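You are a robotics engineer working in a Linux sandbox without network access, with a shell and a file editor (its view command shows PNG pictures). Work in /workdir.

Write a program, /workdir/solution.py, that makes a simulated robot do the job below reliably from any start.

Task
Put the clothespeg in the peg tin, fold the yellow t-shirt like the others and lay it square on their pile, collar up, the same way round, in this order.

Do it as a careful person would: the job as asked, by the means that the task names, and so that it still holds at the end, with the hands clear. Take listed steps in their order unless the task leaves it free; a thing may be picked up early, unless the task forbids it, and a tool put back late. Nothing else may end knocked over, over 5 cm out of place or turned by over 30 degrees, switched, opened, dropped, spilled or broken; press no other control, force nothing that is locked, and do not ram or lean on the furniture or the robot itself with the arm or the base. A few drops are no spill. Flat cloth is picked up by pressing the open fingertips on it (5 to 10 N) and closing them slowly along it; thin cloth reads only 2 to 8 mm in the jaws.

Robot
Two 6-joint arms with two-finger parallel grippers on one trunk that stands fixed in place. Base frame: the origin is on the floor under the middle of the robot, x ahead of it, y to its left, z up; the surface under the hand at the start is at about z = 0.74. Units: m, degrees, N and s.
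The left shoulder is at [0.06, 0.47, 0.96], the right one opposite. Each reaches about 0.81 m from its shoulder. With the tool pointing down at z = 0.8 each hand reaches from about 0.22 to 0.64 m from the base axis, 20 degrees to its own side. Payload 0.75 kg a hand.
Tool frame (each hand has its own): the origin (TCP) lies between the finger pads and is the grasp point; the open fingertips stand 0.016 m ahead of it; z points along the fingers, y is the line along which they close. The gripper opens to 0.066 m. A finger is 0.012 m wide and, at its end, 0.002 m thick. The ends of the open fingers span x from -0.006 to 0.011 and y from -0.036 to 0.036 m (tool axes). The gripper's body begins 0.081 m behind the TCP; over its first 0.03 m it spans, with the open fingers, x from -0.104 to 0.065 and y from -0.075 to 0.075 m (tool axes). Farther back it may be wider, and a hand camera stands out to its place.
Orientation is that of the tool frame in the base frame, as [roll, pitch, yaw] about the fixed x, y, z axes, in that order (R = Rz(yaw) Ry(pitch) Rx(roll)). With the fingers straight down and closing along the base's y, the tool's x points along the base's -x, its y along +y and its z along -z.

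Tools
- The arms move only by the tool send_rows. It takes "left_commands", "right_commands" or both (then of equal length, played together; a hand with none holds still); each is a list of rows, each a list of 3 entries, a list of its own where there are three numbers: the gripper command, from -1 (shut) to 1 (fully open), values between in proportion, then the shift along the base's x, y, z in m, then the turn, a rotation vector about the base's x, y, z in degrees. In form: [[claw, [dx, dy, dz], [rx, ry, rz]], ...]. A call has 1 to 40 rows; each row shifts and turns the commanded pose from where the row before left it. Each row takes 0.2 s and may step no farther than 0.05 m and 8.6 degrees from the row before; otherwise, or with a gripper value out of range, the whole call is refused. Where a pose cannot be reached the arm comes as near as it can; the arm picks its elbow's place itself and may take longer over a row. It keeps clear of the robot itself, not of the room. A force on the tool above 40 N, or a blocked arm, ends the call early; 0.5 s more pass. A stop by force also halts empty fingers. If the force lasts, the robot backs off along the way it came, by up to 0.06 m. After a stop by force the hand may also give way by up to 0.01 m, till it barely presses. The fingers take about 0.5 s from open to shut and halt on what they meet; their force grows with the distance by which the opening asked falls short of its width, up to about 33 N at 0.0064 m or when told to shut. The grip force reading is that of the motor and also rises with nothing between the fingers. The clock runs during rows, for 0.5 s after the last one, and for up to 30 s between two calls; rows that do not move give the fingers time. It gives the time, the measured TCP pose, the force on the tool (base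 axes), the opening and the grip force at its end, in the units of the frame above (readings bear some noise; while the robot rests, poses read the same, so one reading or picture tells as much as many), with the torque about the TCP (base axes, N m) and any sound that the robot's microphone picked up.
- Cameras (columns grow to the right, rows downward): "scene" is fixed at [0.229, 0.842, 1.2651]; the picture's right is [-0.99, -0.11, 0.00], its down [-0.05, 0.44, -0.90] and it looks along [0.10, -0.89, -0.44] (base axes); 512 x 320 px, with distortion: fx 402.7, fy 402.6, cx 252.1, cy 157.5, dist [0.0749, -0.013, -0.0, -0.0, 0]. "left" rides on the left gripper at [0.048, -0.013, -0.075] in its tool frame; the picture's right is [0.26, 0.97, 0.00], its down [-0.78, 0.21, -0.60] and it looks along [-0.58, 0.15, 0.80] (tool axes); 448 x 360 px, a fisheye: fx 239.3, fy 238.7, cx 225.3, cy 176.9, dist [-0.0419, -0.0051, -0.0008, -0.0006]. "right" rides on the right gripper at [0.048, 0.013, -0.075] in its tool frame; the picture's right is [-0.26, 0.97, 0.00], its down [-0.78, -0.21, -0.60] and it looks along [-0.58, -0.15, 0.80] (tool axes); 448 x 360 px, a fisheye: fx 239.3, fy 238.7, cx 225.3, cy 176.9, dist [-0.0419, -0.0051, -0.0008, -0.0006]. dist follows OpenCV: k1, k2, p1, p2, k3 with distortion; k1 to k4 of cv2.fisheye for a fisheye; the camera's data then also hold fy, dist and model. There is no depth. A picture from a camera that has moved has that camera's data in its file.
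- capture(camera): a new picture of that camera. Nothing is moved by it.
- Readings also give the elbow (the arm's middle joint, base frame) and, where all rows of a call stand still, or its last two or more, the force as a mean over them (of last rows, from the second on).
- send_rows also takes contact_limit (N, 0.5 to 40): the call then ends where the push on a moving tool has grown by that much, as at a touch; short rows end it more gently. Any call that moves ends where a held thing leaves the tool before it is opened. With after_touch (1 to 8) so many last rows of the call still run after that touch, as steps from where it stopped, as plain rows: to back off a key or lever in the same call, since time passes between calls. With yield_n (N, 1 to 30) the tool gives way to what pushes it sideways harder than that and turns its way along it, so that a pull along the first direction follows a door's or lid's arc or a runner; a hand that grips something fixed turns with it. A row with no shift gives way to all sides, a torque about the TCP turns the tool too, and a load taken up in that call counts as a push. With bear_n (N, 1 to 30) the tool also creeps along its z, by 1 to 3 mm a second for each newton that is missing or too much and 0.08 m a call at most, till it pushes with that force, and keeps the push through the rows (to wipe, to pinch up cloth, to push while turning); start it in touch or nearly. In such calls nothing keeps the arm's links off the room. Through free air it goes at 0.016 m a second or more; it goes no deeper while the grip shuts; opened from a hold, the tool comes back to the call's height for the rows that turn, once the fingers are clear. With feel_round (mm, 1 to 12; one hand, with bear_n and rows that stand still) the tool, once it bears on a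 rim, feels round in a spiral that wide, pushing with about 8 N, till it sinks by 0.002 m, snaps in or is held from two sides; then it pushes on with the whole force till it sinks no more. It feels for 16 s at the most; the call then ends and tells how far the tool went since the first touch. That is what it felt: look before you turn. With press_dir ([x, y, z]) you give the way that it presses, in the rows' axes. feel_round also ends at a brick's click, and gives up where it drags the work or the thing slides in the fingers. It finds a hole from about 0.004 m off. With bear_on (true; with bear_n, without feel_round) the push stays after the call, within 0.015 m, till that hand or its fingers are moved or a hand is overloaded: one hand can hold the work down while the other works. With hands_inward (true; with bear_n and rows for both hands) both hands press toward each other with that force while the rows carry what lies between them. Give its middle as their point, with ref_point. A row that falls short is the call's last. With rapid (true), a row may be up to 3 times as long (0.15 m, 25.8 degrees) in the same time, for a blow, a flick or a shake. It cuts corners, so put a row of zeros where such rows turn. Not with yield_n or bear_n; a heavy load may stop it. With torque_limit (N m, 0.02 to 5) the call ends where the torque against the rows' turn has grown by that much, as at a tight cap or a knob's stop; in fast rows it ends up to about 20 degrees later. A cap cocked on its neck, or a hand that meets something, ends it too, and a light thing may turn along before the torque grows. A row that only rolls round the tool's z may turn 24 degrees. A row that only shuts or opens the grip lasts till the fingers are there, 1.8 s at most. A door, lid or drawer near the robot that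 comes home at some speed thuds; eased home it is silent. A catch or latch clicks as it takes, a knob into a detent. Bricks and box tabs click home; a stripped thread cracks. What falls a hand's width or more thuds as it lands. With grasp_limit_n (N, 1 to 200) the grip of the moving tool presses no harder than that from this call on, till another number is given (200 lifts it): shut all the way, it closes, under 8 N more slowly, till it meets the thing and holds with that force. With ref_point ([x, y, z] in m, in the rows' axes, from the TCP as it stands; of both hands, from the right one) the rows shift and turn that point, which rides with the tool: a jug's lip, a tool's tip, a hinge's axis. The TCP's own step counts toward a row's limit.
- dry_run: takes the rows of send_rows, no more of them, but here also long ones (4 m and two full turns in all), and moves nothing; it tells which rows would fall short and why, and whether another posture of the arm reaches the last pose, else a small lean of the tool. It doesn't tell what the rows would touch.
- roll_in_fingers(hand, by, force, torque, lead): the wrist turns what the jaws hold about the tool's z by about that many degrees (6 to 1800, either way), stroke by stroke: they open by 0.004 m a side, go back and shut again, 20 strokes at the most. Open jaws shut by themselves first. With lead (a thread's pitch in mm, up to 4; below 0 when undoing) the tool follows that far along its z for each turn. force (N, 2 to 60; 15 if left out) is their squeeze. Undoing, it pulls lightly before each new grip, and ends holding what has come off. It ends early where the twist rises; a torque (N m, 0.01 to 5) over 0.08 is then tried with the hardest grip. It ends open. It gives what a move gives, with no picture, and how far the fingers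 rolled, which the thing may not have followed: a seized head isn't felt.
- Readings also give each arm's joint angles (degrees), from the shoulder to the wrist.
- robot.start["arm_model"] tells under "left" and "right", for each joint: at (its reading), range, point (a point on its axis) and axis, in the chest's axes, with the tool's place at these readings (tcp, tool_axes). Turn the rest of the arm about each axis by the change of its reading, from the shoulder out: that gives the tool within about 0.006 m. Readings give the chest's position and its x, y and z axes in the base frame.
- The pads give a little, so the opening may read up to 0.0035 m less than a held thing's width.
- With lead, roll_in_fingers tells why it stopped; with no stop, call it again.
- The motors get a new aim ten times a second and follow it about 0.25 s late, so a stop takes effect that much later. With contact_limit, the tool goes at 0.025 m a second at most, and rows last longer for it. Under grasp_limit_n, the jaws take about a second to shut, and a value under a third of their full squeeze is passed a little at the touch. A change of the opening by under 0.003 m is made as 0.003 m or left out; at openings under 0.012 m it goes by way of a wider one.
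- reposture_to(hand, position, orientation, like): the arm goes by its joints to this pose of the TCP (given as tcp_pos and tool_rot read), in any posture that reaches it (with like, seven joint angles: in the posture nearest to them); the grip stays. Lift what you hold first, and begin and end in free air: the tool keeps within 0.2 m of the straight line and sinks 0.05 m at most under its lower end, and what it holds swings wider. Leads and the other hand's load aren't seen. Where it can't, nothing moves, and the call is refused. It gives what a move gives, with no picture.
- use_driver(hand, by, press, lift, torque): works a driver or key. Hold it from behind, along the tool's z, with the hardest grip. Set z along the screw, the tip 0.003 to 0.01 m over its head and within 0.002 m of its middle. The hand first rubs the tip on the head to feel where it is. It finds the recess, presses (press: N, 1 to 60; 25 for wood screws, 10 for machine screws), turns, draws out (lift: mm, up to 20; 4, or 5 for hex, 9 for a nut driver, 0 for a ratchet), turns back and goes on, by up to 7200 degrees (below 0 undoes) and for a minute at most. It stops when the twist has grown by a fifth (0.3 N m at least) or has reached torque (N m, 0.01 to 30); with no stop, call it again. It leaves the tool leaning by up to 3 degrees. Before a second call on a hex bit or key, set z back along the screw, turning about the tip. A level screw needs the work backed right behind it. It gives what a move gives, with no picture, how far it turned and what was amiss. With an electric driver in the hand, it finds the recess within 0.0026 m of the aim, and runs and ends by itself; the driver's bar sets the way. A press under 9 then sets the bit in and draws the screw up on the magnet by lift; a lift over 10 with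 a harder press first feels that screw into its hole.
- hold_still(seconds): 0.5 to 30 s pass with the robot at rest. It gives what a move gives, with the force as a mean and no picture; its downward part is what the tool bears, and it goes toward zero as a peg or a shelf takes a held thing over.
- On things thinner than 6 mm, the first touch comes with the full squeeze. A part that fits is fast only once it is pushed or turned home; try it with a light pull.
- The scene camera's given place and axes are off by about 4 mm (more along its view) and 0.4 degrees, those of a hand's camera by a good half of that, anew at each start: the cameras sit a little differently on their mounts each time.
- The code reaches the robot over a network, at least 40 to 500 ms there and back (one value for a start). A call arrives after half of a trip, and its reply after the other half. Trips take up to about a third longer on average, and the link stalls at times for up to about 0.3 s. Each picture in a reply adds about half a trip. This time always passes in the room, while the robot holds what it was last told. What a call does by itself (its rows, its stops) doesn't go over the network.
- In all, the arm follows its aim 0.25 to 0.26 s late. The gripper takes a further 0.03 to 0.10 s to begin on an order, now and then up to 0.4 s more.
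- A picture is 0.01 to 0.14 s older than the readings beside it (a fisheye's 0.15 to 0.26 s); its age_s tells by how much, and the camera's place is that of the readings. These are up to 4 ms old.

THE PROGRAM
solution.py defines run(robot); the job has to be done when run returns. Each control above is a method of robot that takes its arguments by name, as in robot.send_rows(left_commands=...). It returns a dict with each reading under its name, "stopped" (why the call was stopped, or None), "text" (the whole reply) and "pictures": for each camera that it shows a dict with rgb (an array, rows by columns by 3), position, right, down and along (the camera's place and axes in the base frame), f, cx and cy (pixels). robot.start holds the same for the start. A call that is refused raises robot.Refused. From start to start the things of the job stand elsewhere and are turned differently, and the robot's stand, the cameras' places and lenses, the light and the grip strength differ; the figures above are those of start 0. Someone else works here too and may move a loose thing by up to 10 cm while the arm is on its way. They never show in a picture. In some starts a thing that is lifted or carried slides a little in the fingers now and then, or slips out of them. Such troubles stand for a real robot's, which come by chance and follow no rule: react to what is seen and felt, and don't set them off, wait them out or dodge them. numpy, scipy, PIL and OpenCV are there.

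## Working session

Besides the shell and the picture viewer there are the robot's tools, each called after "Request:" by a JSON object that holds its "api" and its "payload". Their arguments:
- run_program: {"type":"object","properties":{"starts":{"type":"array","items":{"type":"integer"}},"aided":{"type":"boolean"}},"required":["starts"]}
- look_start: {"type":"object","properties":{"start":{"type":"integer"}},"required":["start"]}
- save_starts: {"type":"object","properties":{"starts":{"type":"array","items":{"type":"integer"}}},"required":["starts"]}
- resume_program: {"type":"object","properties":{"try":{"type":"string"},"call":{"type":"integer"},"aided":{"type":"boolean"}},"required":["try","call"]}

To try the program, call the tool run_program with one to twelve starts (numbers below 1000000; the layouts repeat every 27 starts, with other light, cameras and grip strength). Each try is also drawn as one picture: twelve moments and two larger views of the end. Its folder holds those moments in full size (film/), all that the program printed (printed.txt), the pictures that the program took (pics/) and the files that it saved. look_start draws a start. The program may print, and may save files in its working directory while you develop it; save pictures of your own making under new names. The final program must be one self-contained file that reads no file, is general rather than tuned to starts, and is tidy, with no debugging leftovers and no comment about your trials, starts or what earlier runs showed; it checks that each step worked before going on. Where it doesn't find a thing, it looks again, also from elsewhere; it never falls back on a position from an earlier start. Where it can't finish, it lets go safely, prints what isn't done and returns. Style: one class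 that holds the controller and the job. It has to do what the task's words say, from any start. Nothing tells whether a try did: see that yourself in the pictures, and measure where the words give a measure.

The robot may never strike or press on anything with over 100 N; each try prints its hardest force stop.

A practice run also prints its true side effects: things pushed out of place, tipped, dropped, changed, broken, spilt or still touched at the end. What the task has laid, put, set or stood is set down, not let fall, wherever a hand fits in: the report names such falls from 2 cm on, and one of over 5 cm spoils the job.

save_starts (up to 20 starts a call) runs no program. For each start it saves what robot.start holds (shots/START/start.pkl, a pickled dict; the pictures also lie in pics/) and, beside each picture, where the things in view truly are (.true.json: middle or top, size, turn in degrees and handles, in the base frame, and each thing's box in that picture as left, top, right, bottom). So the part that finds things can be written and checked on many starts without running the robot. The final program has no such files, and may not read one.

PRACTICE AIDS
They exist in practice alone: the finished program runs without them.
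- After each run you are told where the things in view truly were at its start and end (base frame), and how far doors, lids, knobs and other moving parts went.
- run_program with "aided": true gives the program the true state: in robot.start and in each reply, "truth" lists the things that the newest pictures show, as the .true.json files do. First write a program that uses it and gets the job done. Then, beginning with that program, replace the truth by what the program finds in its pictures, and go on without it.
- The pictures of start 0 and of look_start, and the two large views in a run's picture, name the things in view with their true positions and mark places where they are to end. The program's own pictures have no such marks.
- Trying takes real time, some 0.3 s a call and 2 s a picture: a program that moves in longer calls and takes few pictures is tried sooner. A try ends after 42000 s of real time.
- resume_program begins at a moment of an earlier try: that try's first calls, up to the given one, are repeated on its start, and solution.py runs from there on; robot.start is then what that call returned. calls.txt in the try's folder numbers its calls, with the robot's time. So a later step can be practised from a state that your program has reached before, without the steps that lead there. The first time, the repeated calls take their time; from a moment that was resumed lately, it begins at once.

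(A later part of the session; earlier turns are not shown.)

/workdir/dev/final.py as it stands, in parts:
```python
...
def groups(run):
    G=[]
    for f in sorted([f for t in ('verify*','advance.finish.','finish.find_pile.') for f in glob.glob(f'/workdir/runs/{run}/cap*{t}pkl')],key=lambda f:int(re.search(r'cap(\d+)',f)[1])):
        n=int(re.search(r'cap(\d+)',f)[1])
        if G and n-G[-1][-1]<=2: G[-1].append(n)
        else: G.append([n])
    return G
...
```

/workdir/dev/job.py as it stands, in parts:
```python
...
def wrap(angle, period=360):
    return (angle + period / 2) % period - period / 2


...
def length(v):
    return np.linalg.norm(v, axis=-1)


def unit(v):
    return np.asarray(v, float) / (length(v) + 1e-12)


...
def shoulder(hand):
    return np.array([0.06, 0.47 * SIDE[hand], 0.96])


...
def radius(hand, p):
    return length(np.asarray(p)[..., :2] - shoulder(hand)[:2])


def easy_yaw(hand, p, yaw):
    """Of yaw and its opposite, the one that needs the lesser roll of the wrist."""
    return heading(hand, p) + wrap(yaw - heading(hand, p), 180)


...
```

View /workdir/runs/029_start44/film.png

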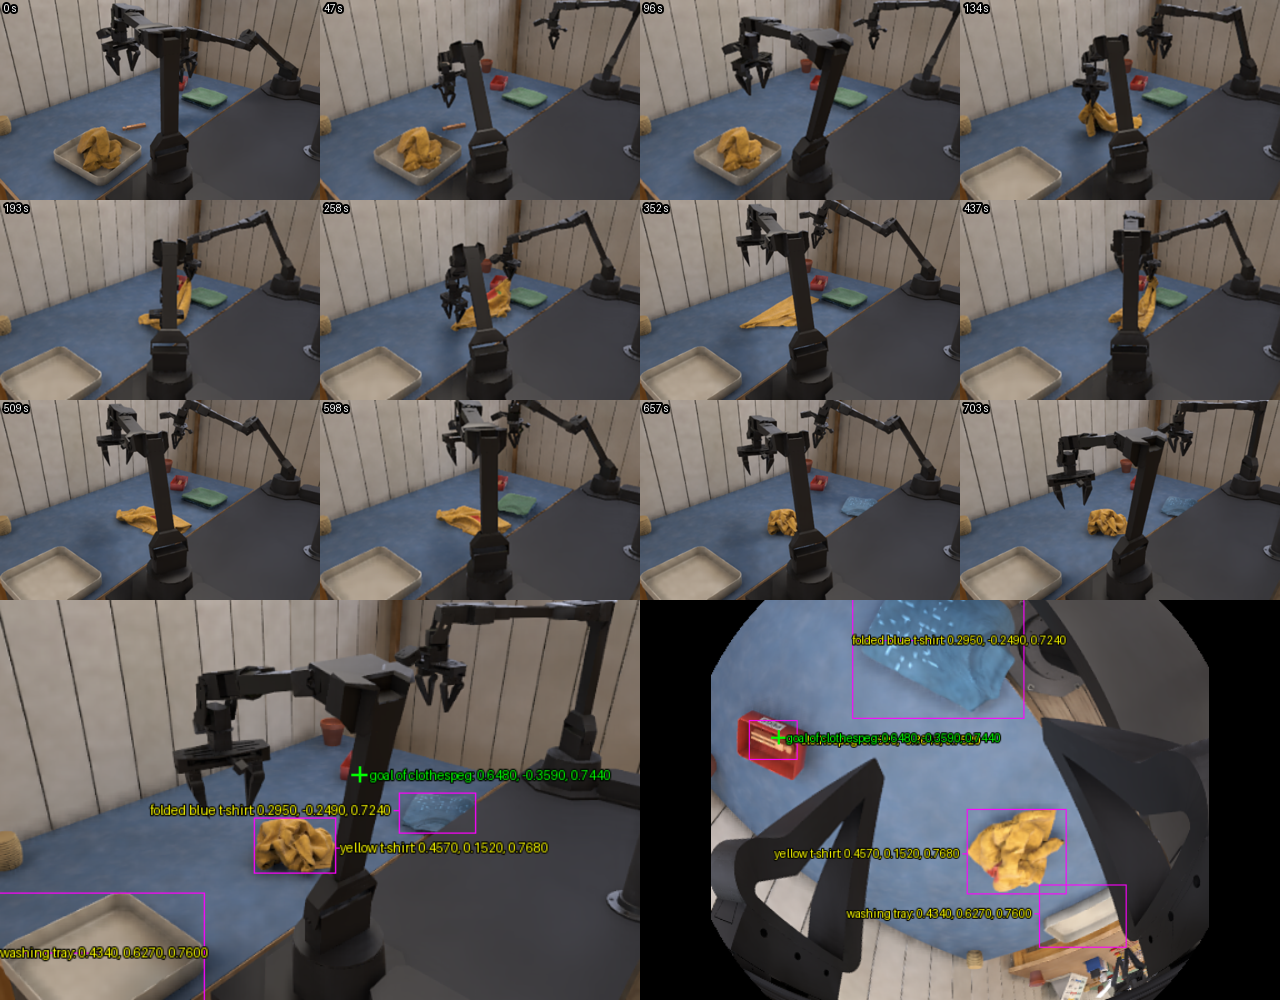

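```bash
cd /workdir/dev; awk '/> take_halved/{f=1} f{print} /^#425/{exit}' ../runs/029_start44/log.txt | cut -c1-420
```

```text
   > take_halved [90]
    > read_halved [90]
#391 take_halved.read_halved [597.9 s,6 rows,real 5/9637]  | l [0.37,0.24,1.105] e[-3,1,-2] lean 1 F[-3,4,-2] w66.1 | r [0.37,-0.1,1.105] e[1,2,2] lean 1 F[-3,-4,-3] w65.8
#394 take_halved.read_halved [599.6 s,4 rows,real 3/9643]  | l [0.5,0.26,1.08] e[-2,0,-3] lean 9 F[-5,2,-2] w66.1 | r [0.5,-0.12,1.08] e[-1,3,2] lean 16 F[-1,-1,1] w65.8
     = read_halved <frame=[0.464, -0.224, 92.389] fold=0.221 mask=arr(220, 400) top=left> (cpu 0.5)
      true folded green t-shirt [0.389,-0.166,0.771] 13.0
      true folded blue t-shirt [0.383,-0.158,0.75] 10.0
    > pinch [{left:[0.364, 0.134] right:[0.369, 0.019]} {left:-87.611 right:-87.611} 0.060 1]
#398 take_halved.pinch [604.5 s,17 rows,real 9/9655]  | l [0.364,0.14,0.8] e[-3,3,2] lean 20 F[0,0,2] w59.8 | r [0.369,0.017,0.801] e[-1,-1,5] lean 4 F[1,1,2] w59.8
#399 take_halved.pinch [606.6 s,6 rows,real 43/9698]  | l [0.365,0.139,0.749] e[-2,-6,16] lean 22 F[-4,4,20] w9.8 | r [0.368,0.016,0.744] e[1,2,14] lean 5 F[-1,-2,11] w8.0
#400 take_halved.pinch [607.5 s,1 rows,real 21/9719]  | l [0.365,0.139,0.794] e[-7,2,-8] lean 19 F[3,-2,-3] w7.3 | r [0.368,0.016,0.789] e[-4,-5,-11] lean 3 F[3,4,-2] w7.3
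    > hoist [{left:[0.404, 0.137, 1.132] right:[0.409, 0.016, 1.132]}]
#401 take_halved.hoist [608.8 s,9 rows,real 25/9745]  | l [0.403,0.139,1.148] e[-53,5,-306] lean 14 F[1,-1,-3] w7.3 | r [0.406,0.007,1.145] e[-48,0,-313] lean 2 F[0,0,-2] w7.3 left hand out of reach, approached as far as the arm can: row 2 (row 2: the arm would meet the other arm; short by 0.004 m and 0.0 degrees)
     ! hoist a pose is out of reach
    ! take_halved a pose is out of reach
   ! finish a pose is out of reach
  ! advance a pose is out of reach
 > set_down 
#402 set_down [610.4 s,3 rows,real 24/9768]  | r [0.406,0.007,1.225] e[-44,3,-308] lean 11 F[5,6,0] w54.9
  > lay_aside [left]
#403 set_down.lay_aside [616.8 s,29 rows,real 172/9940]  | l [0.44,0.18,0.8] e[4,-5,8] lean 2 F[0,0,3] w7.3 | r [0.34,-0.42,1.04] e[-23,31,-275] lean 41 F[-3,18,26] w66.1
#404 set_down.lay_aside [618.4 s,3 rows,real 45/9985]  | l [0.44,0.18,0.88] e[1,-1,-9] lean 1 F[1,0,-2] w54.9
#405 set_down [619.9 s,3 rows,real 23/10008]  | l [0.44,0.18,0.96] e[3,-3,-11] lean 1 F[0,0,-2] w54.9 | r [0.34,-0.42,1.12] e[-40,0,-293] lean 37 F[1,0,-1] w54.9
 > advance 
  > regain [left]
#406 advance.regain [620.8 s,1 rows,real 2/10011]  | l [0.44,0.18,0.96] e[4,-4,-9] lean 1 F[3,-1,-1] w65.8
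#407 reposture left
#408 advance [624.5 s,8 rows,real 6/10022]  | l [0.37,0.24,1.105] e[-2,2,3] lean 1 F[-3,2,-3] w65.8 | r [0.37,-0.1,1.105] e[-43,-2,-298] lean 36 F[-1,-4,2] w66.1
#411 advance [626.2 s,4 rows,real 7/10032]  | l [0.5,0.26,1.08] e[-3,-2,2] lean 9 F[-6,2,-3] w65.8 | r [0.5,-0.12,1.08] e[-39,-3,-295] lean 51 F[-2,-2,3] w66.1
  > find_pile [[0.385, -0.168, 103.969]]
#415 advance.find_pile [629.3 s,7 rows,real 14/10051]  | l [0.34,0.42,1.04] e[1,-1,5] lean 1 F[3,0,0] w65.8 | r [0.341,-0.191,1.06] e[-3,2,-273] lean 40 F[27,6,6] w66.1
#417 advance.find_pile [630.8 s,5 rows,real 9/10064]  | l [0.34,0.42,1.04] e[1,-1,5] lean 1 F[3,-2,2] w65.8 | r [0.327,-0.261,1.06] e[-13,30,-272] lean 42 F[13,8,10] w66.1 right hand out of reach, approached as far as the arm can: row 4 (row 4: the arm would meet the robot's body; short by 0.014 m and 6.0 degrees)
   ! find_pile a pose is out of reach
  ! advance a pose is out of reach
 > set_down 
#418 set_down [631.8 s,3 rows,real 6/10070]  | l [0.34,0.42,1.12] e[-1,0,-41] lean 2 F[0,0,-1] w54.9 | r [0.314,-0.231,0.868] e[-3,-2,-81] lean 41 F[12,7,6] w56.3 right hand out of reach, approached as far as the arm can: row 2 (row 2: the arm would meet the robot's body; short by 0.035 m and 0.0 degrees)
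 > advance 
  > regain [right]
#419 advance.regain [633.2 s,4 rows,real 8/10078]  | r [0.311,-0.233,0.95] e[-21,-13,-29] lean 36 F[-1,0,-3] w66.1
#420 reposture right
#421 advance [637.4 s,9 rows,real 8/10093]  | l [0.37,0.24,1.105] e[-1,3,-38] lean 1 F[-4,2,-2] w65.8 | r [0.37,-0.1,1.105] e[2,0,2] lean 2 F[-5,-6,-3] w66.1
#424 advance [639.0 s,4 rows,real 5/10101]  | l [0.5,0.26,1.08] e[-4,-1,-40] lean 8 F[-5,2,-2] w65.8 | r [0.5,-0.12,1.08] e[-1,0,0] lean 15 F[-5,-5,-3] w66.1
  > find_pile [[0.385, -0.168, 103.969]]
#428 advance.find_pile [642.3 s,7 rows,real 9/10116]  | l [0.34,0.42,1.04] e[1,-2,-36] lean 1 F[4,-1,1] w65.8 | r [0.341,-0.191,1.06] e[3,-1,-2] lean 1 F[5,4,2] w66.1
#430 advance.find_pile [644.1 s,5 rows,real 5/10123]  | l [0.34,0.42,1.04] e[1,-2,-37] lean 1 F[4,-2,0] w65.8 | r [0.327,-0.261,1.06] e[1,2,2] lean 1 F[3,3,2] w66.1
   = pile_in None (cpu 0.1)
#432 advance.find_pile [646.0 s,6 rows,real 6/10131]  | l [0.34,0.42,1.04] e[1,-2,-37] lean 1 F[3,-2,0] w65.8 | r [0.368,-0.245,1.06] e[-3,-1,2] lean 1 F[-3,-2,-2] w66.1
#434 advance.find_pile [647.7 s,5 rows,real 4/10137]  | l [0.34,0.42,1.04] e[0,-2,-37] lean 1 F[3,-2,0] w65.8 | r [0.344,-0.311,1.06] e[2,1,2] lean 1 F[3,2,0] w66.1
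   = pile_in None (cpu 0.1)
#436 advance.find_pile [649.6 s,5 rows,real 6/10144]  | l [0.34,0.42,1.04] e[0,-2,-37] lean 1 F[3,-1,0] w65.8 | r [0.315,-0.137,1.06] e[0,-3,0] lean 1 F[-2,-4,-2] w66.1
#438 advance.find_pile [651.3 s,5 rows,real 5/10150]  | l [0.34,0.42,1.04] e[0,-2,-37] lean 1 F[3,-1,0] w65.8 | r [0.31,-0.208,1.06] e[0,2,-1] lean 2 F[3,4,2] w66.1
   = pile_in None (cpu 0.2)
   ! find_pile the pile is not in sight
  ! advance the pile is not in sight
 > set_down 
#440 set_down [652.9 s,3 rows,real 6/10157]  | l [0.34,0.42,1.12] e[0,-1,-41] lean 2 F[0,0,-1] w54.9 | r [0.31,-0.208,1.14] e[0,0,1] lean 1 F[-3,-3,-3] w54.9
 > advance 
#441 advance [654.8 s,6 rows,real 5/10162]  | l [0.37,0.24,1.105] e[-1,3,-36] lean 1 F[-3,4,-2] w65.8 | r [0.37,-0.1,1.105] e[2,-2,2] lean 1 F[-5,-6,-4] w66.1
#444 advance [656.4 s,4 rows,real 3/10168]  | l [0.5,0.26,1.08] e[-4,1,-40] lean 8 F[-6,3,-1] w65.8 | r [0.5,-0.12,1.08] e[-2,0,1] lean 15 F[1,1,1] w66.1
  > find_pile [[0.385, -0.168, 103.969]]
#448 advance.find_pile [659.5 s,7 rows,real 7/10180]  | l [0.34,0.42,1.04] e[1,-2,-36] lean 1 F[3,-1,1] w65.8 | r [0.341,-0.191,1.06] e[1,1,-2] lean 2 F[5,3,3] w66.1
#450 advance.find_pile [661.2 s,5 rows,real 4/10186]  | l [0.34,0.42,1.04] e[1,-2,-36] lean 1 F[3,-1,1] w65.8 | r [0.327,-0.261,1.06] e[1,3,1] lean 1 F[3,3,2] w66.1
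   = pile_in None (cpu 0.1)
#452 advance.find_pile [663.2 s,6 rows,real 7/10194]  | l [0.34,0.42,1.04] e[1,-2,-36] lean 1 F[3,-2,0] w65.8 | r [0.368,-0.245,1.06] e[-3,0,2] lean 1 F[-4,-2,-2] w66.1
#454 advance.find_pile [665.0 s,5 rows,real 5/10200]  | l [0.34,0.42,1.04] e[0,-1,-36] lean 1 F[3,0,0] w65.8 | r [0.344,-0.311,1.06] e[1,1,1] lean 1 F[2,2,1] w66.1
   = pile_in None (cpu 0.1)
#456 advance.find_pile [666.8 s,5 rows,real 7/10209]  | l [0.34,0.42,1.04] e[0,-1,-36] lean 1 F[3,-1,0] w65.8 | r [0.315,-0.137,1.06] e[0,-4,1] lean 1 F[-4,-4,-2] w66.1
#458 advance.find_pile [668.5 s,5 rows,real 4/10214]  | l [0.34,0.42,1.04] e[0,-1,-36] lean 1 F[2,-1,0] w65.8 | r [0.31,-0.208,1.06] e[-1,2,-1] lean 2 F[2,3,1] w66.1
   = pile_in None (cpu 0.2)
   ! find_pile the pile is not in sight
  ! advance the pile is not in sight
 > set_down 
#460 set_down [670.2 s,3 rows,real 5/10221]  | l [0.34,0.42,1.12] e[0,0,-40] lean 2 F[-1,0,-1] w54.9 | r [0.31,-0.208,1.14] e[-1,0,1] lean 1 F[-3,-3,-2] w54.9
 > advance 
#461 advance [672.0 s,6 rows,real 6/10227]  | l [0.37,0.24,1.105] e[-1,2,-38] lean 1 F[-3,4,-1] w65.8 | r [0.37,-0.1,1.105] e[2,-2,-1] lean 1 F[-1,-3,-2] w66.1
#464 advance [673.6 s,4 rows,real 5/10235]  | l [0.5,0.26,1.08] e[-3,1,-40] lean 9 F[-6,2,-3] w65.8 | r [0.5,-0.12,1.08] e[-2,0,0] lean 15 F[-1,-1,0] w66.1
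  > find_pile [[0.385, -0.168, 103.969]]
#468 advance.find_pile [676.7 s,7 rows,real 10/10249]  | l [0.34,0.42,1.04] e[0,-4,-35] lean 1 F[4,-1,0] w65.8 | r [0.341,-0.191,1.06] e[2,0,-4] lean 2 F[4,3,0] w66.1
#470 advance.find_pile [678.4 s,5 rows,real 5/10256]  | l [0.34,0.42,1.04] e[0,-4,-35] lean 1 F[3,-1,0] w65.8 | r [0.327,-0.261,1.06] e[-1,4,0] lean 1 F[3,2,1] w66.1
   = pile_in None (cpu 0.1)
#472 advance.find_pile [680.3 s,6 rows,real 5/10262]  | l [0.34,0.42,1.04] e[0,-4,-35] lean 1 F[3,-1,0] w65.8 | r [0.368,-0.245,1.06] e[-4,0,2] lean 1 F[-4,-1,-2] w66.1
#474 advance.find_pile [682.0 s,5 rows,real 4/10268]  | l [0.34,0.42,1.04] e[0,-4,-35] lean 1 F[3,-2,1] w65.8 | r [0.344,-0.311,1.06] e[1,2,2] lean 1 F[3,1,1] w66.1
   = pile_in None (cpu 0.1)
#476 advance.find_pile [683.8 s,5 rows,real 6/10276]  | l [0.34,0.42,1.04] e[0,-3,-35] lean 1 F[3,-3,1] w65.8 | r [0.315,-0.137,1.06] e[2,-3,1] lean 1 F[-3,-5,-3] w66.1
#478 advance.find_pile [685.7 s,5 rows,real 5/10282]  | l [0.34,0.42,1.04] e[0,-3,-35] lean 1 F[3,-1,0] w65.8 | r [0.31,-0.208,1.06] e[0,1,0] lean 1 F[2,3,2] w66.1
   = pile_in None (cpu 0.2)
   ! find_pile the pile is not in sight
  ! advance the pile is not in sight
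 > set_down 
#480 set_down [687.5 s,3 rows,real 6/10290]  | l [0.34,0.42,1.12] e[0,-1,-41] lean 2 F[0,0,-2] w54.9 | r [0.31,-0.208,1.14] e[-1,-1,-1] lean 1 F[-4,-3,-4] w54.9
 > advance 
#481 advance [689.3 s,6 rows,real 7/10297]  | l [0.37,0.24,1.105] e[-2,2,-38] lean 1 F[-3,3,-1] w65.8 | r [0.37,-0.1,1.105] e[2,-2,0] lean 1 F[2,2,2] w66.1
#484 advance [690.9 s,4 rows,real 4/10304]  | l [0.5,0.26,1.08] e[-4,2,-40] lean 8 F[-4,2,-1] w65.8 | r [0.5,-0.12,1.08] e[-2,-1,-3] lean 15 F[-5,-4,-2] w66.1
  > find_pile [[0.385, -0.168, 103.969]]
#488 advance.find_pile [694.1 s,7 rows,real 8/10317]  | l [0.34,0.42,1.04] e[0,-1,-36] lean 1 F[2,-2,1] w65.8 | r [0.341,-0.191,1.06] e[2,2,-3] lean 2 F[3,3,2] w66.1
#490 advance.find_pile [695.9 s,5 rows,real 5/10324]  | l [0.34,0.42,1.04] e[0,0,-36] lean 1 F[4,-1,1] w65.8 | r [0.327,-0.261,1.06] e[-1,1,1] lean 1 F[1,2,1] w66.1
   = pile_in None (cpu 0.1)
#492 advance.find_pile [697.8 s,6 rows,real 7/10332]  | l [0.34,0.42,1.04] e[0,0,-36] lean 1 F[3,-1,1] w65.8 | r [0.368,-0.245,1.06] e[-5,-1,2] lean 1 F[-3,-4,-3] w66.1
#494 advance.find_pile [699.5 s,5 rows,real 5/10339]  | l [0.34,0.42,1.04] e[0,0,-36] lean 1 F[3,-1,0] w65.8 | r [0.344,-0.311,1.06] e[-1,1,2] lean 1 F[4,3,1] w66.1
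   = pile_in None (cpu 0.2)
#496 advance.find_pile [701.4 s,5 rows,real 6/10346]  | l [0.34,0.42,1.04] e[0,0,-36] lean 1 F[2,-1,0] w65.8 | r [0.315,-0.137,1.06] e[-3,-3,-2] lean 1 F[-2,-4,-2] w66.1
#498 advance.find_pile [703.1 s,5 rows,real 6/10353]  | l [0.34,0.42,1.04] e[-1,0,-36] lean 1 F[3,-1,-1] w65.8 | r [0.31,-0.208,1.06] e[-1,2,-2] lean 2 F[3,3,2] w66.1
   = pile_in None (cpu 0.2)
   ! find_pile the pile is not in sight
  ! advance the pile is not in sight
```

```bash
cd /workdir/runs; grep -h "out of reach, appr" 02[4-9]*/log.txt | sed -E 's/ lean [0-9]+ F\[[^]]*\] w[0-9.]+//g; s/, approached as far as the arm can//; s/,real [0-9/]+//' | cut -c1-330 | tail -40; echo; for r in 029_start34 029_start37 029_start45 029_start89 029_start56; do echo == $r; grep -B5 "force on the tool passed" $r/log.txt | grep "^#" | sed -E 's/,real [0-9/]+//; s/\(the readings.*one//' | cut -c1-260 | uniq; done
```

```text
#345 advance [506.6 s,10 rows]  | l [0.37,0.24,1.105] e[5,0,6] | r [0.37,-0.1,1.105] e[16,2,-1] right hand out of reach: row 10 (row 10: joint 5 at its end (1 is at the shoulder); short by 0.01 m and 2.0 degrees) stops so far: 2, the hardest at 42 N
#461 halve.hoist [744.4 s,20 rows]  | l [0.592,0.173,1.181] e[-7,8,-46] | r [0.339,0.157,1.177] e[-5,-15,-46] left hand out of reach: row 18 (row 18: the arm is stretched; short by 0.017 m and 4.0 degrees) stops so far: 1, the hardest at 40 N
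#9  [15.4 s,8 rows]  | l [0.45,0.25,1.0] e[117,-3,-9] | r [0.45,-0.25,1.0] e[120,0,-12] left hand out of reach: row 3 (row 3: the arm is stretched; short by 0.016 m and 0.0 degrees) right hand out of reach, approached as far as the arm can: row 3 (row 3: the arm is stretched; short by 0.013 m and 0.0 degrees)
#9  [14.4 s,8 rows]  | l [0.45,0.25,1.0] e[119,0,-16] | r [0.45,-0.25,1.0] e[121,-1,-13] left hand out of reach: row 3 (row 3: the arm is stretched; short by 0.012 m and 0.0 degrees) right hand out of reach, approached as far as the arm can: row 3 (row 3: the arm is stretched; short by 0.012 m and 0.0 degrees)
#401 take_halved.hoist [608.8 s,9 rows]  | l [0.403,0.139,1.148] e[-53,5,-306] | r [0.406,0.007,1.145] e[-48,0,-313] left hand out of reach: row 2 (row 2: the arm would meet the other arm; short by 0.004 m and 0.0 degrees)
#417 advance.find_pile [630.8 s,5 rows]  | l [0.34,0.42,1.04] e[1,-1,5] | r [0.327,-0.261,1.06] e[-13,30,-272] right hand out of reach: row 4 (row 4: the arm would meet the robot's body; short by 0.014 m and 6.0 degrees)
#418 set_down [631.8 s,3 rows]  | l [0.34,0.42,1.12] e[-1,0,-41] | r [0.314,-0.231,0.868] e[-3,-2,-81] right hand out of reach: row 2 (row 2: the arm would meet the robot's body; short by 0.035 m and 0.0 degrees)

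== 029_start34
#348 return_pile.push [563.0 s,11 rows]  | l [0.34,0.42,1.04] e[-2,1,-1] lean 1 F[1,0,1] w66.0 | r [0.317,-0.296,0.774] e[-1,4,5] lean 28 F[0,-1,2] w66.0
#349 return_pile.push [563.8 s,1 rows]  | r [0.318,-0.3,0.753] e[0,5,5] lean 28 F[-6,1,13] w65.3
#350 return_pile.push [564.9 s,2 rows]  | r [0.348,-0.317,0.757] e[-13,19,1] lean 27 F[-14,3,15] w65.8
#351 return_pile.push [566.0 s,3 rows] stopped in row 3 (right hand): the force on the tool passed its limit at 40 N 
== 029_start37
#318 return_pile.push [522.2 s,8 rows]  | l [0.34,0.42,1.04] e[1,-1,6] lean 1 F[0,0,-1] w66.0 | r [0.368,-0.331,0.774] e[0,-2,5] lean 30 F[1,-1,2] w66.0
#319 return_pile.push [523.1 s,1 rows]  | r [0.369,-0.329,0.753] e[-4,-3,5] lean 29 F[-9,-4,11] w65.3
#320 return_pile.push [524.2 s,2 rows] stopped in row 2 (right hand): the force on the tool passed its limit at 46 N 
#338 return_pile.push [548.6 s,8 rows]  | l [0.34,0.42,1.04] e[1,-1,6] lean 1 F[1,0,0] w66.0 | r [0.375,-0.369,0.774] e[-2,0,7] lean 28 F[1,0,1] w66.0 stops so far: 1, the hardest at 46 N
#339 return_pile.push [549.5 s,1 rows]  | r [0.377,-0.369,0.751] e[-6,0,7] lean 28 F[-3,-1,4] w66.0 stops so far: 1, the hardest at 46 N
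#340 return_pile.push [550.5 s,2 rows]  | r [0.389,-0.336,0.755] e[-5,-3,6] lean 27 F[-4,-3,1] w66.0 stops so far: 1, the hardest at 46 N
#341 return_pile.push [551.5 s,2 rows]  | r [0.415,-0.302,0.753] e[-3,-12,5] lean 27 F[-6,-4,4] w65.3 stops so far: 1, the hardest at 46 N
#342 return_pile.push [552.8 s,3 rows] stopped in row 3 (right hand): the force on the tool passed its limit at 40 N 
== 029_start45
#211 advance.take_end [315.8 s,5 rows]  | l [0.34,0.42,1.04] e[4,-2,2] lean 1 F[3,-1,1] w65.6
#212 take_end.pinch [318.2 s,9 rows]  | r [0.434,0.061,0.799] e[-1,-3,2] lean 30 F[1,1,1] w55.0
#213 take_end.pinch [319.7 s,5 rows] stopped in row 4 (right hand): the force on the tool passed its limit at 40 N 
#514 return_pile.push [769.0 s,9 rows]  | l [0.34,0.42,1.04] e[2,-1,3] lean 1 F[1,0,1] w65.9 | r [0.358,-0.484,0.774] e[0,-2,12] lean 28 F[0,-1,2] w65.9 stops so far: 1, the hardest at 40 N
#515 return_pile.push [769.8 s,1 rows]  | r [0.357,-0.482,0.746] e[0,-2,12] lean 28 F[-3,-2,5] w65.8 stops so far: 1, the hardest at 40 N
#516 return_pile.push [770.7 s,2 rows]  | r [0.373,-0.45,0.75] e[-5,-1,9] lean 28 F[-2,0,2] w65.9 stops so far: 1, the hardest at 40 N
#517 return_pile.push [772.1 s,3 rows] stopped in row 3 (right hand): the force on the tool passed its limit at 40 N 
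== 029_start89
#351 fetch_pile.push [629.2 s,13 rows]  | l [0.34,0.42,1.04] e[-2,-1,2] lean 1 F[1,0,0] w65.6 | r [0.351,-0.317,0.775] e[-3,-2,7] lean 22 F[1,1,0] w66.0
#352 fetch_pile.push [630.2 s,1 rows]  | r [0.354,-0.316,0.752] e[-7,-5,3] lean 22 F[-2,-1,2] w66.0
#353 fetch_pile.push [631.4 s,2 rows]  | r [0.377,-0.341,0.756] e[-27,21,-1] lean 21 F[-31,7,20] w63.6
#354 fetch_pile.push [632.5 s,3 rows] stopped in row 2 (right hand): the force on the tool passed its limit at 51 N 
== 029_start56
#179 open_out.trail [313.5 s,13 rows]  | l [0.46,0.31,0.9] e[-2,0,-1] lean 2 F[4,-2,0] w6.5
#180 advance.open_out [316.4 s,10 rows]  | r [0.319,-0.024,1.06] e[2,-3,0] lean 0 F[-4,-6,-3] w66.0
#182 advance.open_out [318.7 s,5 rows]  | r [0.361,-0.122,1.06] e[2,1,-6] lean 2 F[4,4,2] w66.0
#184 open_out.pinch [322.3 s,11 rows]  | r [0.314,0.17,0.797] e[0,-4,-2] lean 38 F[0,0,2] w55.1
#185 open_out.pinch [323.6 s,5 rows] stopped in row 3 (right hand): the force on the tool passed its limit at 40 N 
```

```bash
cd /workdir/dev; cat tiplog.py; python3 tiplog.py 029_start34 029_start37 029_start45 029_start89 029_start84| cut -c1-190
```

```text
import sys,re,ast
import numpy as np
for run in sys.argv[1:]:
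    print(run); loaded=False; seen=False
    for l in open(f'/workdir/runs/{run}/log.txt'):
        if '> drape' in l: loaded=True
        if '> lift_heap' in l: loaded=False
        m=re.search(r"best_push.*\('(\w+)', '(.*?)', '(.*?)'\)",l)
        if m: a=ast.literal_eval(m[2]); print('\n ','L' if loaded else '-',m[1][0],'%.2f %.2f %3.0f:'%tuple(a),end=' '); hand=m[1][0]; seen=True
        m=re.match(r'#(\d+) \S*push \[',l)
        if m:
            q=re.search(r'\| %s (\[.*?\]) e(\[.*?\]) lean (\d+) F(\[.*?\])'%hand,l)
            if not q: continue
            p,e,lean,F=[np.array(ast.literal_eval(x)) for x in q.groups()]
            dz=16*np.cos(np.radians(lean)); cmd=(p[2]-0.74)*1000-dz; tip=cmd+e[2]
            if cmd<60: print('%.0f/%.0f(%.0f,%d)%s'%(cmd,tip,np.hypot(*e[:2]),F[2],'STOP' if 'stopped' in l else ''),end=' ')
        if 'true folded green' in l: g=l.split()[4:6]
        if 'true folded blue' in l and seen:
            b=l.split()[4:6]; G=np.array(ast.literal_eval(g[0])); B=np.array(ast.literal_eval(b[0])); a=np.radians(float(g[1])+90); d=(B-G)[:2]
            print('| rel',(np.array([d@[np.cos(a),np.sin(a)],d@[-np.sin(a),np.cos(a)]])*1000).round().astype(int).tolist(),int(float(b[1])-float(g[1])),end=''); seen=False
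    print()
029_start34

  - r 0.38 -0.34 270: 20/25(4,2) -1/4(4,4) 3/4(15,2) 4/3(10,1) 4/4(5,0) 4/4(6,-3) 4/4(5,-1) 4/4(4,-1) 4/4(4,-1) | rel [10, -4] -2
  - r 0.53 -0.66 115: 20/20(7,2) 4/4(8,2) 8/2(4,2) 10/2(8,0) 11/2(5,-2) 11/2(5,-2) 12/4(7,-2) | rel [7, 2] -2
  - r 0.35 -0.63  57: 20/26(4,1) -2/3(10,3) 2/3(5,-2) 2/5(6,2) 1/2(7,1) 1/2(7,2) 2/3(6,2) | rel [6, 1] -1
  - r 0.40 -0.53  72: 20/24(0,2) 0/4(1,2) 4/4(6,2) 4/6(6,1) 2/3(5,2) 2/2(4,5) 3/3(3,4) 3/3(3,3) 3/4(2,4) 3/3(4,1) 3/3(6,2) | rel [6, 0] 0
  L r 0.39 -0.05 289: 20/15(3,1) 9/6(4,1) 12/5(4,0) 11/2(6,2) 12/3(9,-1) | rel [6, 0] 0
  L r 0.45 -0.09 288: 20/18(1,1) 6/4(3,0) 10/6(6,1) 8/2(4,0) 9/3(6,0) 10/7(5,1) 8/2(5,4) 9/2(9,3) 10/2(8,1) 11/2(8,-1) | rel [1, 2] 0
  L r 0.36 -0.56  56: 20/23(4,2) 1/5(9,12) 5/5(6,1) 4/5(6,4) 4/5(5,3) | rel [1, 4] 1
  L r 0.35 -0.32 330: 20/25(4,2) -1/4(5,13) 3/4(23,15) 3/5(63,1)STOP | rel [1, 3] 0
  L r 0.50 -0.34 238: 20/26(5,2) -2/1(7,5) 2/1(16,3) 6/3(9,0) 6/2(9,0) | rel [1, 2] 0
  L r 0.34 -0.57  52: 20/30(3,1) -5/5(7,13) -1/5(4,1) -2/5(12,4) -2/5(14,9) | rel [1, 2] 0
  L r 0.35 -0.33 324: 20/28(1,1) -4/4(2,7) -0/5(6,2) -0/5(12,4) -1/4(20,8) -1/4(22,4) | rel [2, -2] -1
  L r 0.45 -0.57 122: 20/24(3,1) -0/3(5,2) 4/1(4,0) 5/2(5,-3) 6/6(5,-4) 4/5(5,-2) | rel [7, 5] 0
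  L r 0.44 -0.29 283: 20/24(3,2) -0/2(5,2) 4/2(10,1) 5/7(6,2) 3/6(7,2) | rel [8, 3] 0
029_start37

  - r 0.49 -0.41 123: 20/24(4,2) 0/2(6,2) 4/0(8,2) 6/1(6,-3) 7/4(5,-2) 7/3(6,-3) | rel [13, -1] -3
  - r 0.45 -0.14 284: 20/20(5,1) 3/1(7,1) 7/-1(15,0) 10/0(8,-1) 11/0(7,-1) 13/1(8,-2) 14/4(6,-1) 14/5(6,-3) 13/5(7,-2) | rel [11, -9] 0
  - r 0.40 -0.48  78: 20/27(4,2) -3/3(6,4) 1/3(4,-2) 1/2(4,0) 2/3(4,-3) 2/8(2,2) -2/4(2,1) | rel [7, -1] -1
  - r 0.57 -0.41 144: 20/20(6,1) 4/3(6,-1) 8/0(5,0) 10/0(8,0) 11/2(8,-3) 12/6(8,-2) 10/6(5,-3) 8/4(6,-2) | rel [7, -6] -1
  L r 0.31 -0.12 -58: 20/20(5,-1) 5/10(3,1) 8/9(5,1) 4/0(8,0) 5/2(8,-2) 6/4(6,-3) 6/5(5,-2) | rel [3, -2] -1
  L r 0.58 -0.34 141: 20/18(6,1) 6/3(5,1) 10/7(6,0) 8/0(6,1) 9/0(7,0) | rel [2, -2] -1
  L r 0.56 -0.28 140: 20/18(4,2) 6/6(4,1) 9/7(6,0) 7/5(5,0) 6/4(5,1) 6/3(6,2) | rel [2, 0] -1
  L r 0.39 -0.29  60: 20/25(2,2) -1/4(5,11) 3/4(37,8)STOP | rel [2, 0] -1
  L r 0.39 -0.09 240: 20/20(3,0) 4/6(4,0) 8/9(3,2) 4/8(3,6) 1/7(3,8) | rel [5, -2] 0
  L r 0.39 -0.33  70: 20/27(2,1) -3/4(6,4) 1/7(6,1) -1/4(12,4) -0/4(42,0)STOP | rel [7, -5] 0
  L r 0.34 -0.09 267: 20/22(4,1) 2/5(2,1) 6/-1(8,-1) 8/0(7,-2) 9/4(7,-2) 9/7(6,-2) 6/6(5,-3) 4/6(5,-2) | rel [4, -5] 0
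  L r 0.40 -0.23 304: 20/26(1,1) -2/4(2,1) 2/-0(6,-1) 3/3(9,0) 4/7(7,2) 2/5(8,0) 1/4(7,1) 1/3(7,2) | rel [11, 2] 0
  L r 0.48 -0.55  98: 20/24(4,1) 0/2(7,2) 4/0(8,-2) 6/2(8,-1) 7/3(9,-2) | rel [10, 1] 0
  L r 0.55 -0.50  93: 20/25(4,1) -1/1(9,1) 3/1(20,0) 6/7(7,2) 4/7(10,5) 1/2(8,1) 2/3(6,2) | rel [5, -3] 0
029_start45

  - r 0.36 -0.23 617: 20/29(4,1) -5/1(7,2) -1/0(7,0) 1/1(5,-1) 2/3(6,-3) 2/6(5,-3) 0/6(4,-1) | rel [13, 0] -2
  - r 0.39 -0.33 644: 20/29(2,2) -5/3(4,1) -1/1(6,0) 0/1(5,-2) 1/2(9,-1) 2/6(7,1) 0/6(7,2) | rel [11, -6] -1
  - r 0.37 -0.62 449: 20/28(4,1) -5/4(7,10) -1/4(13,2) -1/4(6,2) -1/4(4,2) -1/4(4,0) -1/5(4,-1) -2/4(4,0) -2/6(6,0) -4/4(4,2) -4/5(4,2) | rel [7, 1] -1
  - r 0.55 -0.38 506: 20/26(4,1) -2/2(6,1) 2/1(12,2) 4/1(8,0) 5/2(8,-2) 6/4(9,-2) 5/4(8,-2) | rel [6, -2] 0
  - r 0.48 -0.18 579: 20/23(7,2) 0/4(5,1) 5/6(4,1) 3/5(4,1) 2/0(5,0) 3/0(7,0) | rel [9, -3] -1
  - r 0.32 -0.11 294: 20/27(4,1) -3/1(9,1) 1/-1(10,0) 3/0(7,-2) 4/1(9,-2) | rel [10, 0] 0
  - r 0.30 -0.17 291: 20/28(4,1) -4/-1(7,5) 0/6(3,0) -2/1(5,0) -1/0(5,-1) 0/1(7,-2) 1/3(6,-3) 1/3(6,-2) 2/4(4,-3) 2/5(4,-3) 1/3(6,-2) 1/4(5,-3) | rel [9, -2] -2
  - r 0.46 -0.66 473: 20/27(5,1) -3/2(7,2) 1/1(7,1) 2/1(6,-1) 3/5(6,-3) 2/5(5,-2) 1/5(6,-2) 0/5(5,-2) | rel [8, -7] -2
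  - r 0.47 -0.48 444: 20/29(5,1) -5/3(6,2) -1/2(11,2) -1/4(9,2) -1/3(9,1) -1/3(9,2) -1/3(9,2) -1/3(8,2) | rel [6, -1] -2
  L r 0.37 -0.09 294: 20/28(6,2) -3/0(9,3) 1/1(17,0) 4/0(7,-1) 6/2(7,-4) 7/3(8,-3) 7/4(7,-2) 7/4(7,-3) 7/5(6,-3) | rel [7, -2] -1
  L r 0.58 -0.47 473: 20/26(4,2) -1/5(4,0) 2/2(20,1) 5/6(7,2) 3/5(7,2) 2/1(18,0) 5/1(17,0) | rel [2, -1] -2
  L r 0.46 -0.17 584: 20/24(4,0) -0/2(5,1) 3/7(2,1) 1/0(5,0) 3/2(4,-2) 4/3(6,-3) | rel [4, 4] -2
  L r 0.38 -0.45 424: 20/32(2,2) -8/4(2,5) -4/5(5,2) -5/4(34,0)STOP | rel [6, -1] -1
029_start89

  - r 0.52 -0.23 630: 20/22(2,1) 2/3(3,1) 6/1(17,0) 9/1(5,1) 11/1(5,0) 12/1(7,-2) 13/2(8,-3) 14/3(7,-3) 14/3(7,-2) | rel [11, -8] -1
  - r 0.57 -0.61 449: 20/21(9,2) 3/0(8,2) 7/-2(32,1) 11/2(8,0) 14/12(9,2) 8/12(16,6) 1/2(3,2) 3/0(3,4) | rel [9, -4] -2
  - r 0.38 -0.35 672: 20/27(4,0) -3/0(9,2) 1/0(34,20) 5/1(99,4)STOP | rel [9, -4] -2
  - r 0.42 -0.49 402: 20/28(4,2) -5/2(8,12) -1/4(8,1) -1/3(9,7) -1/3(9,3) | rel [1, -1] -3
  - r 0.59 -0.39 501: 20/23(3,1) 1/4(3,2) 5/3(6,0) 5/0(13,2) 9/1(8,-1) | rel [1, 2] -3
  - r 0.36 -0.32 691: 20/29(1,2) -5/3(2,2) -1/4(8,1) -1/5(1,2) -2/5(1,2) | rel [4, -1] -2
  - r 0.51 -0.46 433: 20/27(1,2) -3/3(3,1) 1/4(7,2) 1/3(9,1) 1/3(9,3) 2/3(16,3) 3/3(14,3) 3/1(7,2) 5/2(4,2) | rel [6, 0] -2
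  L l 0.44 -0.02 650: 20/18(11,2) 6/5(8,2) 10/5(10,2) 10/5(8,2) 9/5(9,3) 8/4(6,2) | rel [4, -1] -2
  L r 0.46 -0.09 651: 20/22(7,1) 2/4(8,1) 6/3(9,2) 7/4(9,0) 7/2(8,0) 8/2(9,0) | rel [4, -3] -2
  L r 0.50 -0.14 652: 20/24(6,2) 1/4(6,1) 4/0(9,1) 6/1(22,4) 9/1(9,0) 10/1(10,0) 11/1(10,-1) | rel [6, 4] -2
  L r 0.50 -0.24 641: 20/22(5,1) 2/1(9,5) 6/1(18,3) 9/1(7,0) 10/1(8,-2) | rel [4, 0] -2
  L r 0.61 -0.51 469: 20/21(5,1) 3/3(5,0) 7/5(4,2) 5/4(7,2) 5/0(4,2) 7/1(5,2) 8/1(6,0) 9/1(7,0) | rel [5, -1] -2
  L r 0.49 -0.17 650: 20/22(5,2) 2/1(9,5) 6/2(23,4) 9/2(9,0) 10/1(9,0) 11/1(6,-1) 12/1(6,0) | rel [5, -1] -2
  L r 0.61 -0.48 471: 20/18(5,1) 5/6(4,1) 10/9(3,2) 6/8(8,1) 3/-0(4,4) 5/1(5,2) 6/1(4,1) | rel [4, -2] -2
  L r 0.56 -0.38 472: 20/18(7,1) 6/1(10,2) 10/1(20,0) 13/1(11,-3) 14/1(13,-1) | rel [5, -1] -2
  L r 0.47 -0.12 650: 20/24(7,2) 1/2(8,1) 4/2(7,0) 5/1(5,4) 6/1(4,0) 
029_start84

  - r 0.52 -0.57  94: 20/23(6,1) 1/1(5,2) 5/-3(9,-2) 7/-2(10,-1) 10/11(7,1) 5/11(15,6) -1/10(20,14) | rel [9, -9] -3
  - r 0.35 -0.35 302: 20/27(2,2) -3/3(4,2) 1/3(5,-1) 1/2(3,-4) 2/4(4,-4) 2/5(4,-2) | rel [6, -1] -3
  - r 0.58 -0.46 141: 20/19(5,1) 5/6(2,1) 9/8(3,4) 6/9(15,6) 2/9(21,8) | rel [6, 3] -3
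  - r 0.43 -0.55  66: 20/29(2,1) -5/2(2,2) -1/0(4,-1) 0/2(8,3) 1/3(8,2) 1/3(7,4) 1/2(7,1) 2/2(7,2) 3/3(7,1) 3/3(6,2) | rel [3, -4] -3
  - r 0.37 -0.10 300: 20/27(5,2) -3/1(6,4) 1/1(24,2) 4/1(17,-1) 5/0(11,-2) 6/0(9,-1) 8/0(7,-3) 9/1(7,-3) 10/4(6,-3) 10/3(7,-2) | rel [9, 5] -3
  - r 0.49 -0.31 282: 20/26(6,1) -2/2(7,1) 2/-1(13,0) 4/7(7,2) 2/5(9,1) 1/2(9,2) 2/3(9,2) 2/2(9,2) 3/3(9,1) | rel [1, 3] -4
  - r 0.36 -0.71  69: 20/27(5,1) -3/1(9,3) 1/0(7,-1) 2/1(5,-2) 3/3(5,-3) 4/4(6,-4) 4/4(6,-3) | rel [1, 0] -4
  - r 0.54 -0.63 138: 20/21(6,0) 3/5(7,2) 7/-3(8,-1) 10/0(8,-3) 11/5(7,-2) 10/7(6,-2) 7/8(5,0) | rel [7, 1] -2
  - r 0.46 -0.34 291: 20/27(3,1) -3/3(4,2) 1/0(11,-2) 3/3(9,0) 3/6(7,2) 1/5(7,1) | rel [7, 2] -2
  - r 0.52 -0.58  96: 20/26(5,1) -2/-1(10,2) 2/-2(9,0) 4/0(10,0) 6/4(8,0) 6/5(8,0) | rel [3, -2] -2
  - r 0.35 -0.36 304: 20/28(4,1) -4/3(3,1) 0/3(2,-3) 0/2(4,-3) 1/4(4,-3) 0/3(4,-2) | rel [1, 0] -2
  - r 0.58 -0.48 141: 20/21(7,2) 2/2(7,1) 7/8(3,2) 4/8(11,7) 0/7(18,8) | rel [2, 3] -3
  - r 0.44 -0.56  66: 20/29(2,2) -6/2(1,1) -2/0(5,-2) 0/4(6,3) 0/3(7,3) 0/2(8,2) 1/3(6,2) 1/2(5,1) 2/3(6,2) 2/2(6,2) | rel [6, -2] -2
  L r 0.39 -0.09 294: 20/25(2,1) -1/3(2,2) 3/1(23,1) 6/1(6,0) 7/0(5,0) 9/0(6,-1) 10/0(5,-2) 12/3(6,-3) 12/4(6,-3) 12/6(5,-2) 11/6(6,-2) 10/5(6,-2) | rel [4, -1] -2
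  L r 0.38 -0.61  73: 20/28(2,2) -3/4(4,2) 1/2(5,-2) 2/4(3,-3) 2/3(3,-3) 2/3(2,-4) | rel [3, 2] -2
  L r 0.54 -0.53 149: 20/23(6,2) 1/3(5,1) 5/7(1,0) 2/6(2,4) 1/-2(4,-3) 3/-1(9,-3) | rel [3, -2] -3
  L r 0.45 -0.27 300: 20/28(2,1) -4/4(2,0) -0/-0(12,0) 3/8(5,4) -0/8(13,8) -3/9(20,12) -7/7(26,17) | rel [6, -2] -3
  L r 0.48 -0.39 270: 20/28(3,1) -4/4(4,1) 0/-1(11,-1) 2/0(6,-2) 4/0(7,-2) | rel [7, -2] -2
  L r 0.51 -0.62  90: 20/27(2,2) -3/0(7,3) 1/-2(6,1) 3/-2(8,0) 6/-2(8,-4) | rel [9, 6] -3
  L r 0.52 -0.37 281: 20/28(2,1) -4/2(5,2) -0/-1(11,-2) 2/6(7,1) -0/5(6,4) | rel [6, -2] -3
  L r 0.51 -0.61  90: 20/27(1,1) -3/4(2,2) 1/-3(5,-2) 4/-1(5,-3) 6/-2(6,-2) | rel [9, 6] -3
  L r 0.50 -0.56 100: 20/28(1,1) -4/3(0,1) 0/-3(4,-2) 3/-2(5,-1) 5/1(5,-2) 6/2(6,-4) | rel [10, 7] -2
  L r 0.50 -0.31 285: 20/28(1,2) -4/3(2,1) -0/-0(14,-1) 3/7(6,2) 1/8(10,5) -2/8(12,8) | rel [6, -4] -2
```

```bash
cd /workdir/dev; cat > sagfit.py <<'EOF'
import sys,re,ast,glob
from job import *
S=[];T=[]
for f in sorted(glob.glob('/workdir/runs/02[89]*/log.txt')+glob.glob('/workdir/runs/03*/log.txt')):
    for l in open(f):
        m=re.search(r"best_push.*\('(\w+)', '(.*?)', '(.*?)'\)",l)
        if m: hand=m[1]; a=np.array(ast.literal_eval(m[2])); b=np.array(ast.literal_eval(m[3])); k=0; prev=None; mid=(a+b)/2; flip=abs(wrap(easy_yaw(hand,mid,mid[2])-mid[2]))>90
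        m=re.match(r'#(\d+) \S*push \[',l)
        if not m: continue
        q=re.search(r'\| %s (\[.*?\]) e(\[.*?\]) lean (\d+) F(\[.*?\])'%hand[0],l)
        if not q: continue
        p,e,lean,F=[np.array(ast.literal_eval(x)) for x in q.groups()]
        cmd=(p[2]-0.74)*1000-16*np.cos(np.radians(lean)); r=radius(hand,p)
        if prev is not None and cmd<30:
            d=p[:2]-prev[:2]; 
            if length(d)>0.02: S.append((r,unit(d)@unit(p[:2]-shoulder(hand)[:2]),cmd,e[2],F[2],length(e[:2]),lean,flip,k,e0,int(f.split('start')[1].split('/')[0])))
            elif k==1: T.append((r,cmd,e[2],F[2],lean,flip))
        if k==0: e0=e[2]
        k+=1; prev=p
S=np.array(S); r,c,cmd,ez,Fz,lag,lean,flip,k,e0,run=S.T; h=cmd+ez
free=(Fz<=np.where(c>0.3,2,-1))&(lag<9)&(h>3)
A=np.c_[np.ones(len(r)),r-0.45,(r-0.45)**2,c,np.tanh(3*c),c*(r-0.45)]
for cols in ([0,1],[0,1,3],[0,1,4],[0,1,2,3],[0,1,2,3,4,5]):
    x=np.linalg.lstsq(A[free][:,cols],ez[free],rcond=None)[0]; print(cols,x.round(1),'rms',np.std(ez[free]-A[free][:,cols]@x).round(2),free.sum())
B=np.c_[A[:,[0,1,3]],e0]; first=free&(k<=3); x=np.linalg.lstsq(B[first],ez[first],rcond=None)[0]; print('with e0',x.round(2),np.std(ez[first]-B[first]@x).round(2),first.sum())
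for lo in np.arange(0.25,0.7,0.075):
    print('r %.2f'%lo,*['%5.1f±%.1f(%3d)'%(ez[s].mean(),ez[s].std(),s.sum()) if s.any() else ' '*14 for c0,c1 in((-1.1,-0.6),(-0.6,-0.2),(-0.2,0.2),(0.2,0.6),(0.6,1.1)) for s in [free&(r>lo)&(r<lo+0.075)&(c>c0)&(c<c1)]])
T=np.array(T)
for fl in (0,1):
  for ld in (0,1):
    s=(T[:,5]==fl)&((T[:,4]>25)==ld); t=s&(T[:,3]>=4); print('flip',fl,'loaded',ld,'touching',np.sort((T[t,1]+T[t,2]).round()),'free low',np.sort((T[s&~t,1]+T[s&~t,2]).round())[:8])
    s=(flip==fl)&((lean>25)==ld); print('    moving heights pct',np.percentile(h[s],[2,10,30,50,90]).round(),'jams',[(int(a),int(b),round(cc,1),round(rr,2),int(l)) for a,b,cc,rr,l in zip(cmd[s&(lag>22)],h[s&(lag>22)],c[s&(lag>22)].tolist(),r[s&(lag>22)].tolist(),lag[s&(lag>22)])])
EOF
python3 sagfit.py
```

```text
[0, 1] [ -3.5 -42.5] rms 3.83 166
[0, 1, 3] [ -3.2 -41.3   5.6] rms 2.83 166
[0, 1, 4] [ -3.3 -39.3   3.6] rms 2.69 166
[0, 1, 2, 3] [ -3.2 -48.1 -59.7   5.7] rms 2.83 166
[0, 1, 2, 3, 4, 5] [  -3.2  -59.4 -181.8    2.5    4.6   60.4] rms 2.34 166
with e0 [-3.24 -0.71  3.06  0.77] 0.76 30
r 0.25   2.0±2.0(  2)   0.5±0.5(  2)   1.6±1.9( 10)   3.5±2.8( 10)               
r 0.33  -2.0±2.0( 14)  -0.9±1.7( 20)  -0.0±2.3( 21)   2.7±2.5( 26)   5.0±1.7(  6)
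r 0.40  -6.0±0.9(  7)  -8.2±3.1( 16)  -5.9±2.5(  8)   2.8±1.8( 14)   3.0±2.0(  2)
r 0.48                -10.0±0.0(  1)  -7.5±1.5(  2)   0.8±3.2(  5)               
r 0.55                                                                           
r 0.62                                                                           
flip 0 loaded 0 touching [2. 2. 2. 2. 3. 3. 3. 3. 3. 3. 3. 3. 3. 4. 4. 4. 4.] free low [0. 1. 2. 3. 3. 3. 3. 3.]
    moving heights pct [1. 2. 3. 3. 5.] jams [(1, 0, 0.3, 0.34, 34), (5, 1, 0.3, 0.36, 98)]
flip 0 loaded 1 touching [3. 4. 4. 4. 4. 4. 4. 4. 4. 5. 5. 6.] free low [3. 4. 4. 5.]
    moving heights pct [2. 4. 4. 5. 6.] jams [(2, 3, 0.5, 0.33, 23), (2, 4, 0.7, 0.37, 63), (3, 4, 0.8, 0.37, 37), (0, 3, 0.8, 0.44, 42), (-5, 3, 0.8, 0.36, 33)]
flip 1 loaded 0 touching [-1.  1.  1.  2.  3.  8.] free low [-1.  0.  0.  0.  0.  1.  1.  1.]
    moving heights pct [-2.  0.  1.  3.  7.] jams [(1, 1, -0.4, 0.49, 24), (7, -1, -0.3, 0.53, 31)]
flip 1 loaded 1 touching [-1.  1.  1.  1.  2.  2.  3.] free low [0. 0. 1. 1. 1. 1. 2. 2.]
    moving heights pct [-2.  0.  1.  2.  7.] jams [(2, 8, 0.2, 0.45, 22), (-1, 9, 0.1, 0.45, 29), (4, 2, -0.2, 0.53, 25), (7, 2, -0.2, 0.52, 24), (1, 12, 0.0, 0.51, 25), (-5, 13, -0.1, 0.51, 44), (2, 0, -0.4, 0.51, 22), (5, 1, -0.3, 0.53, 23)]
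```

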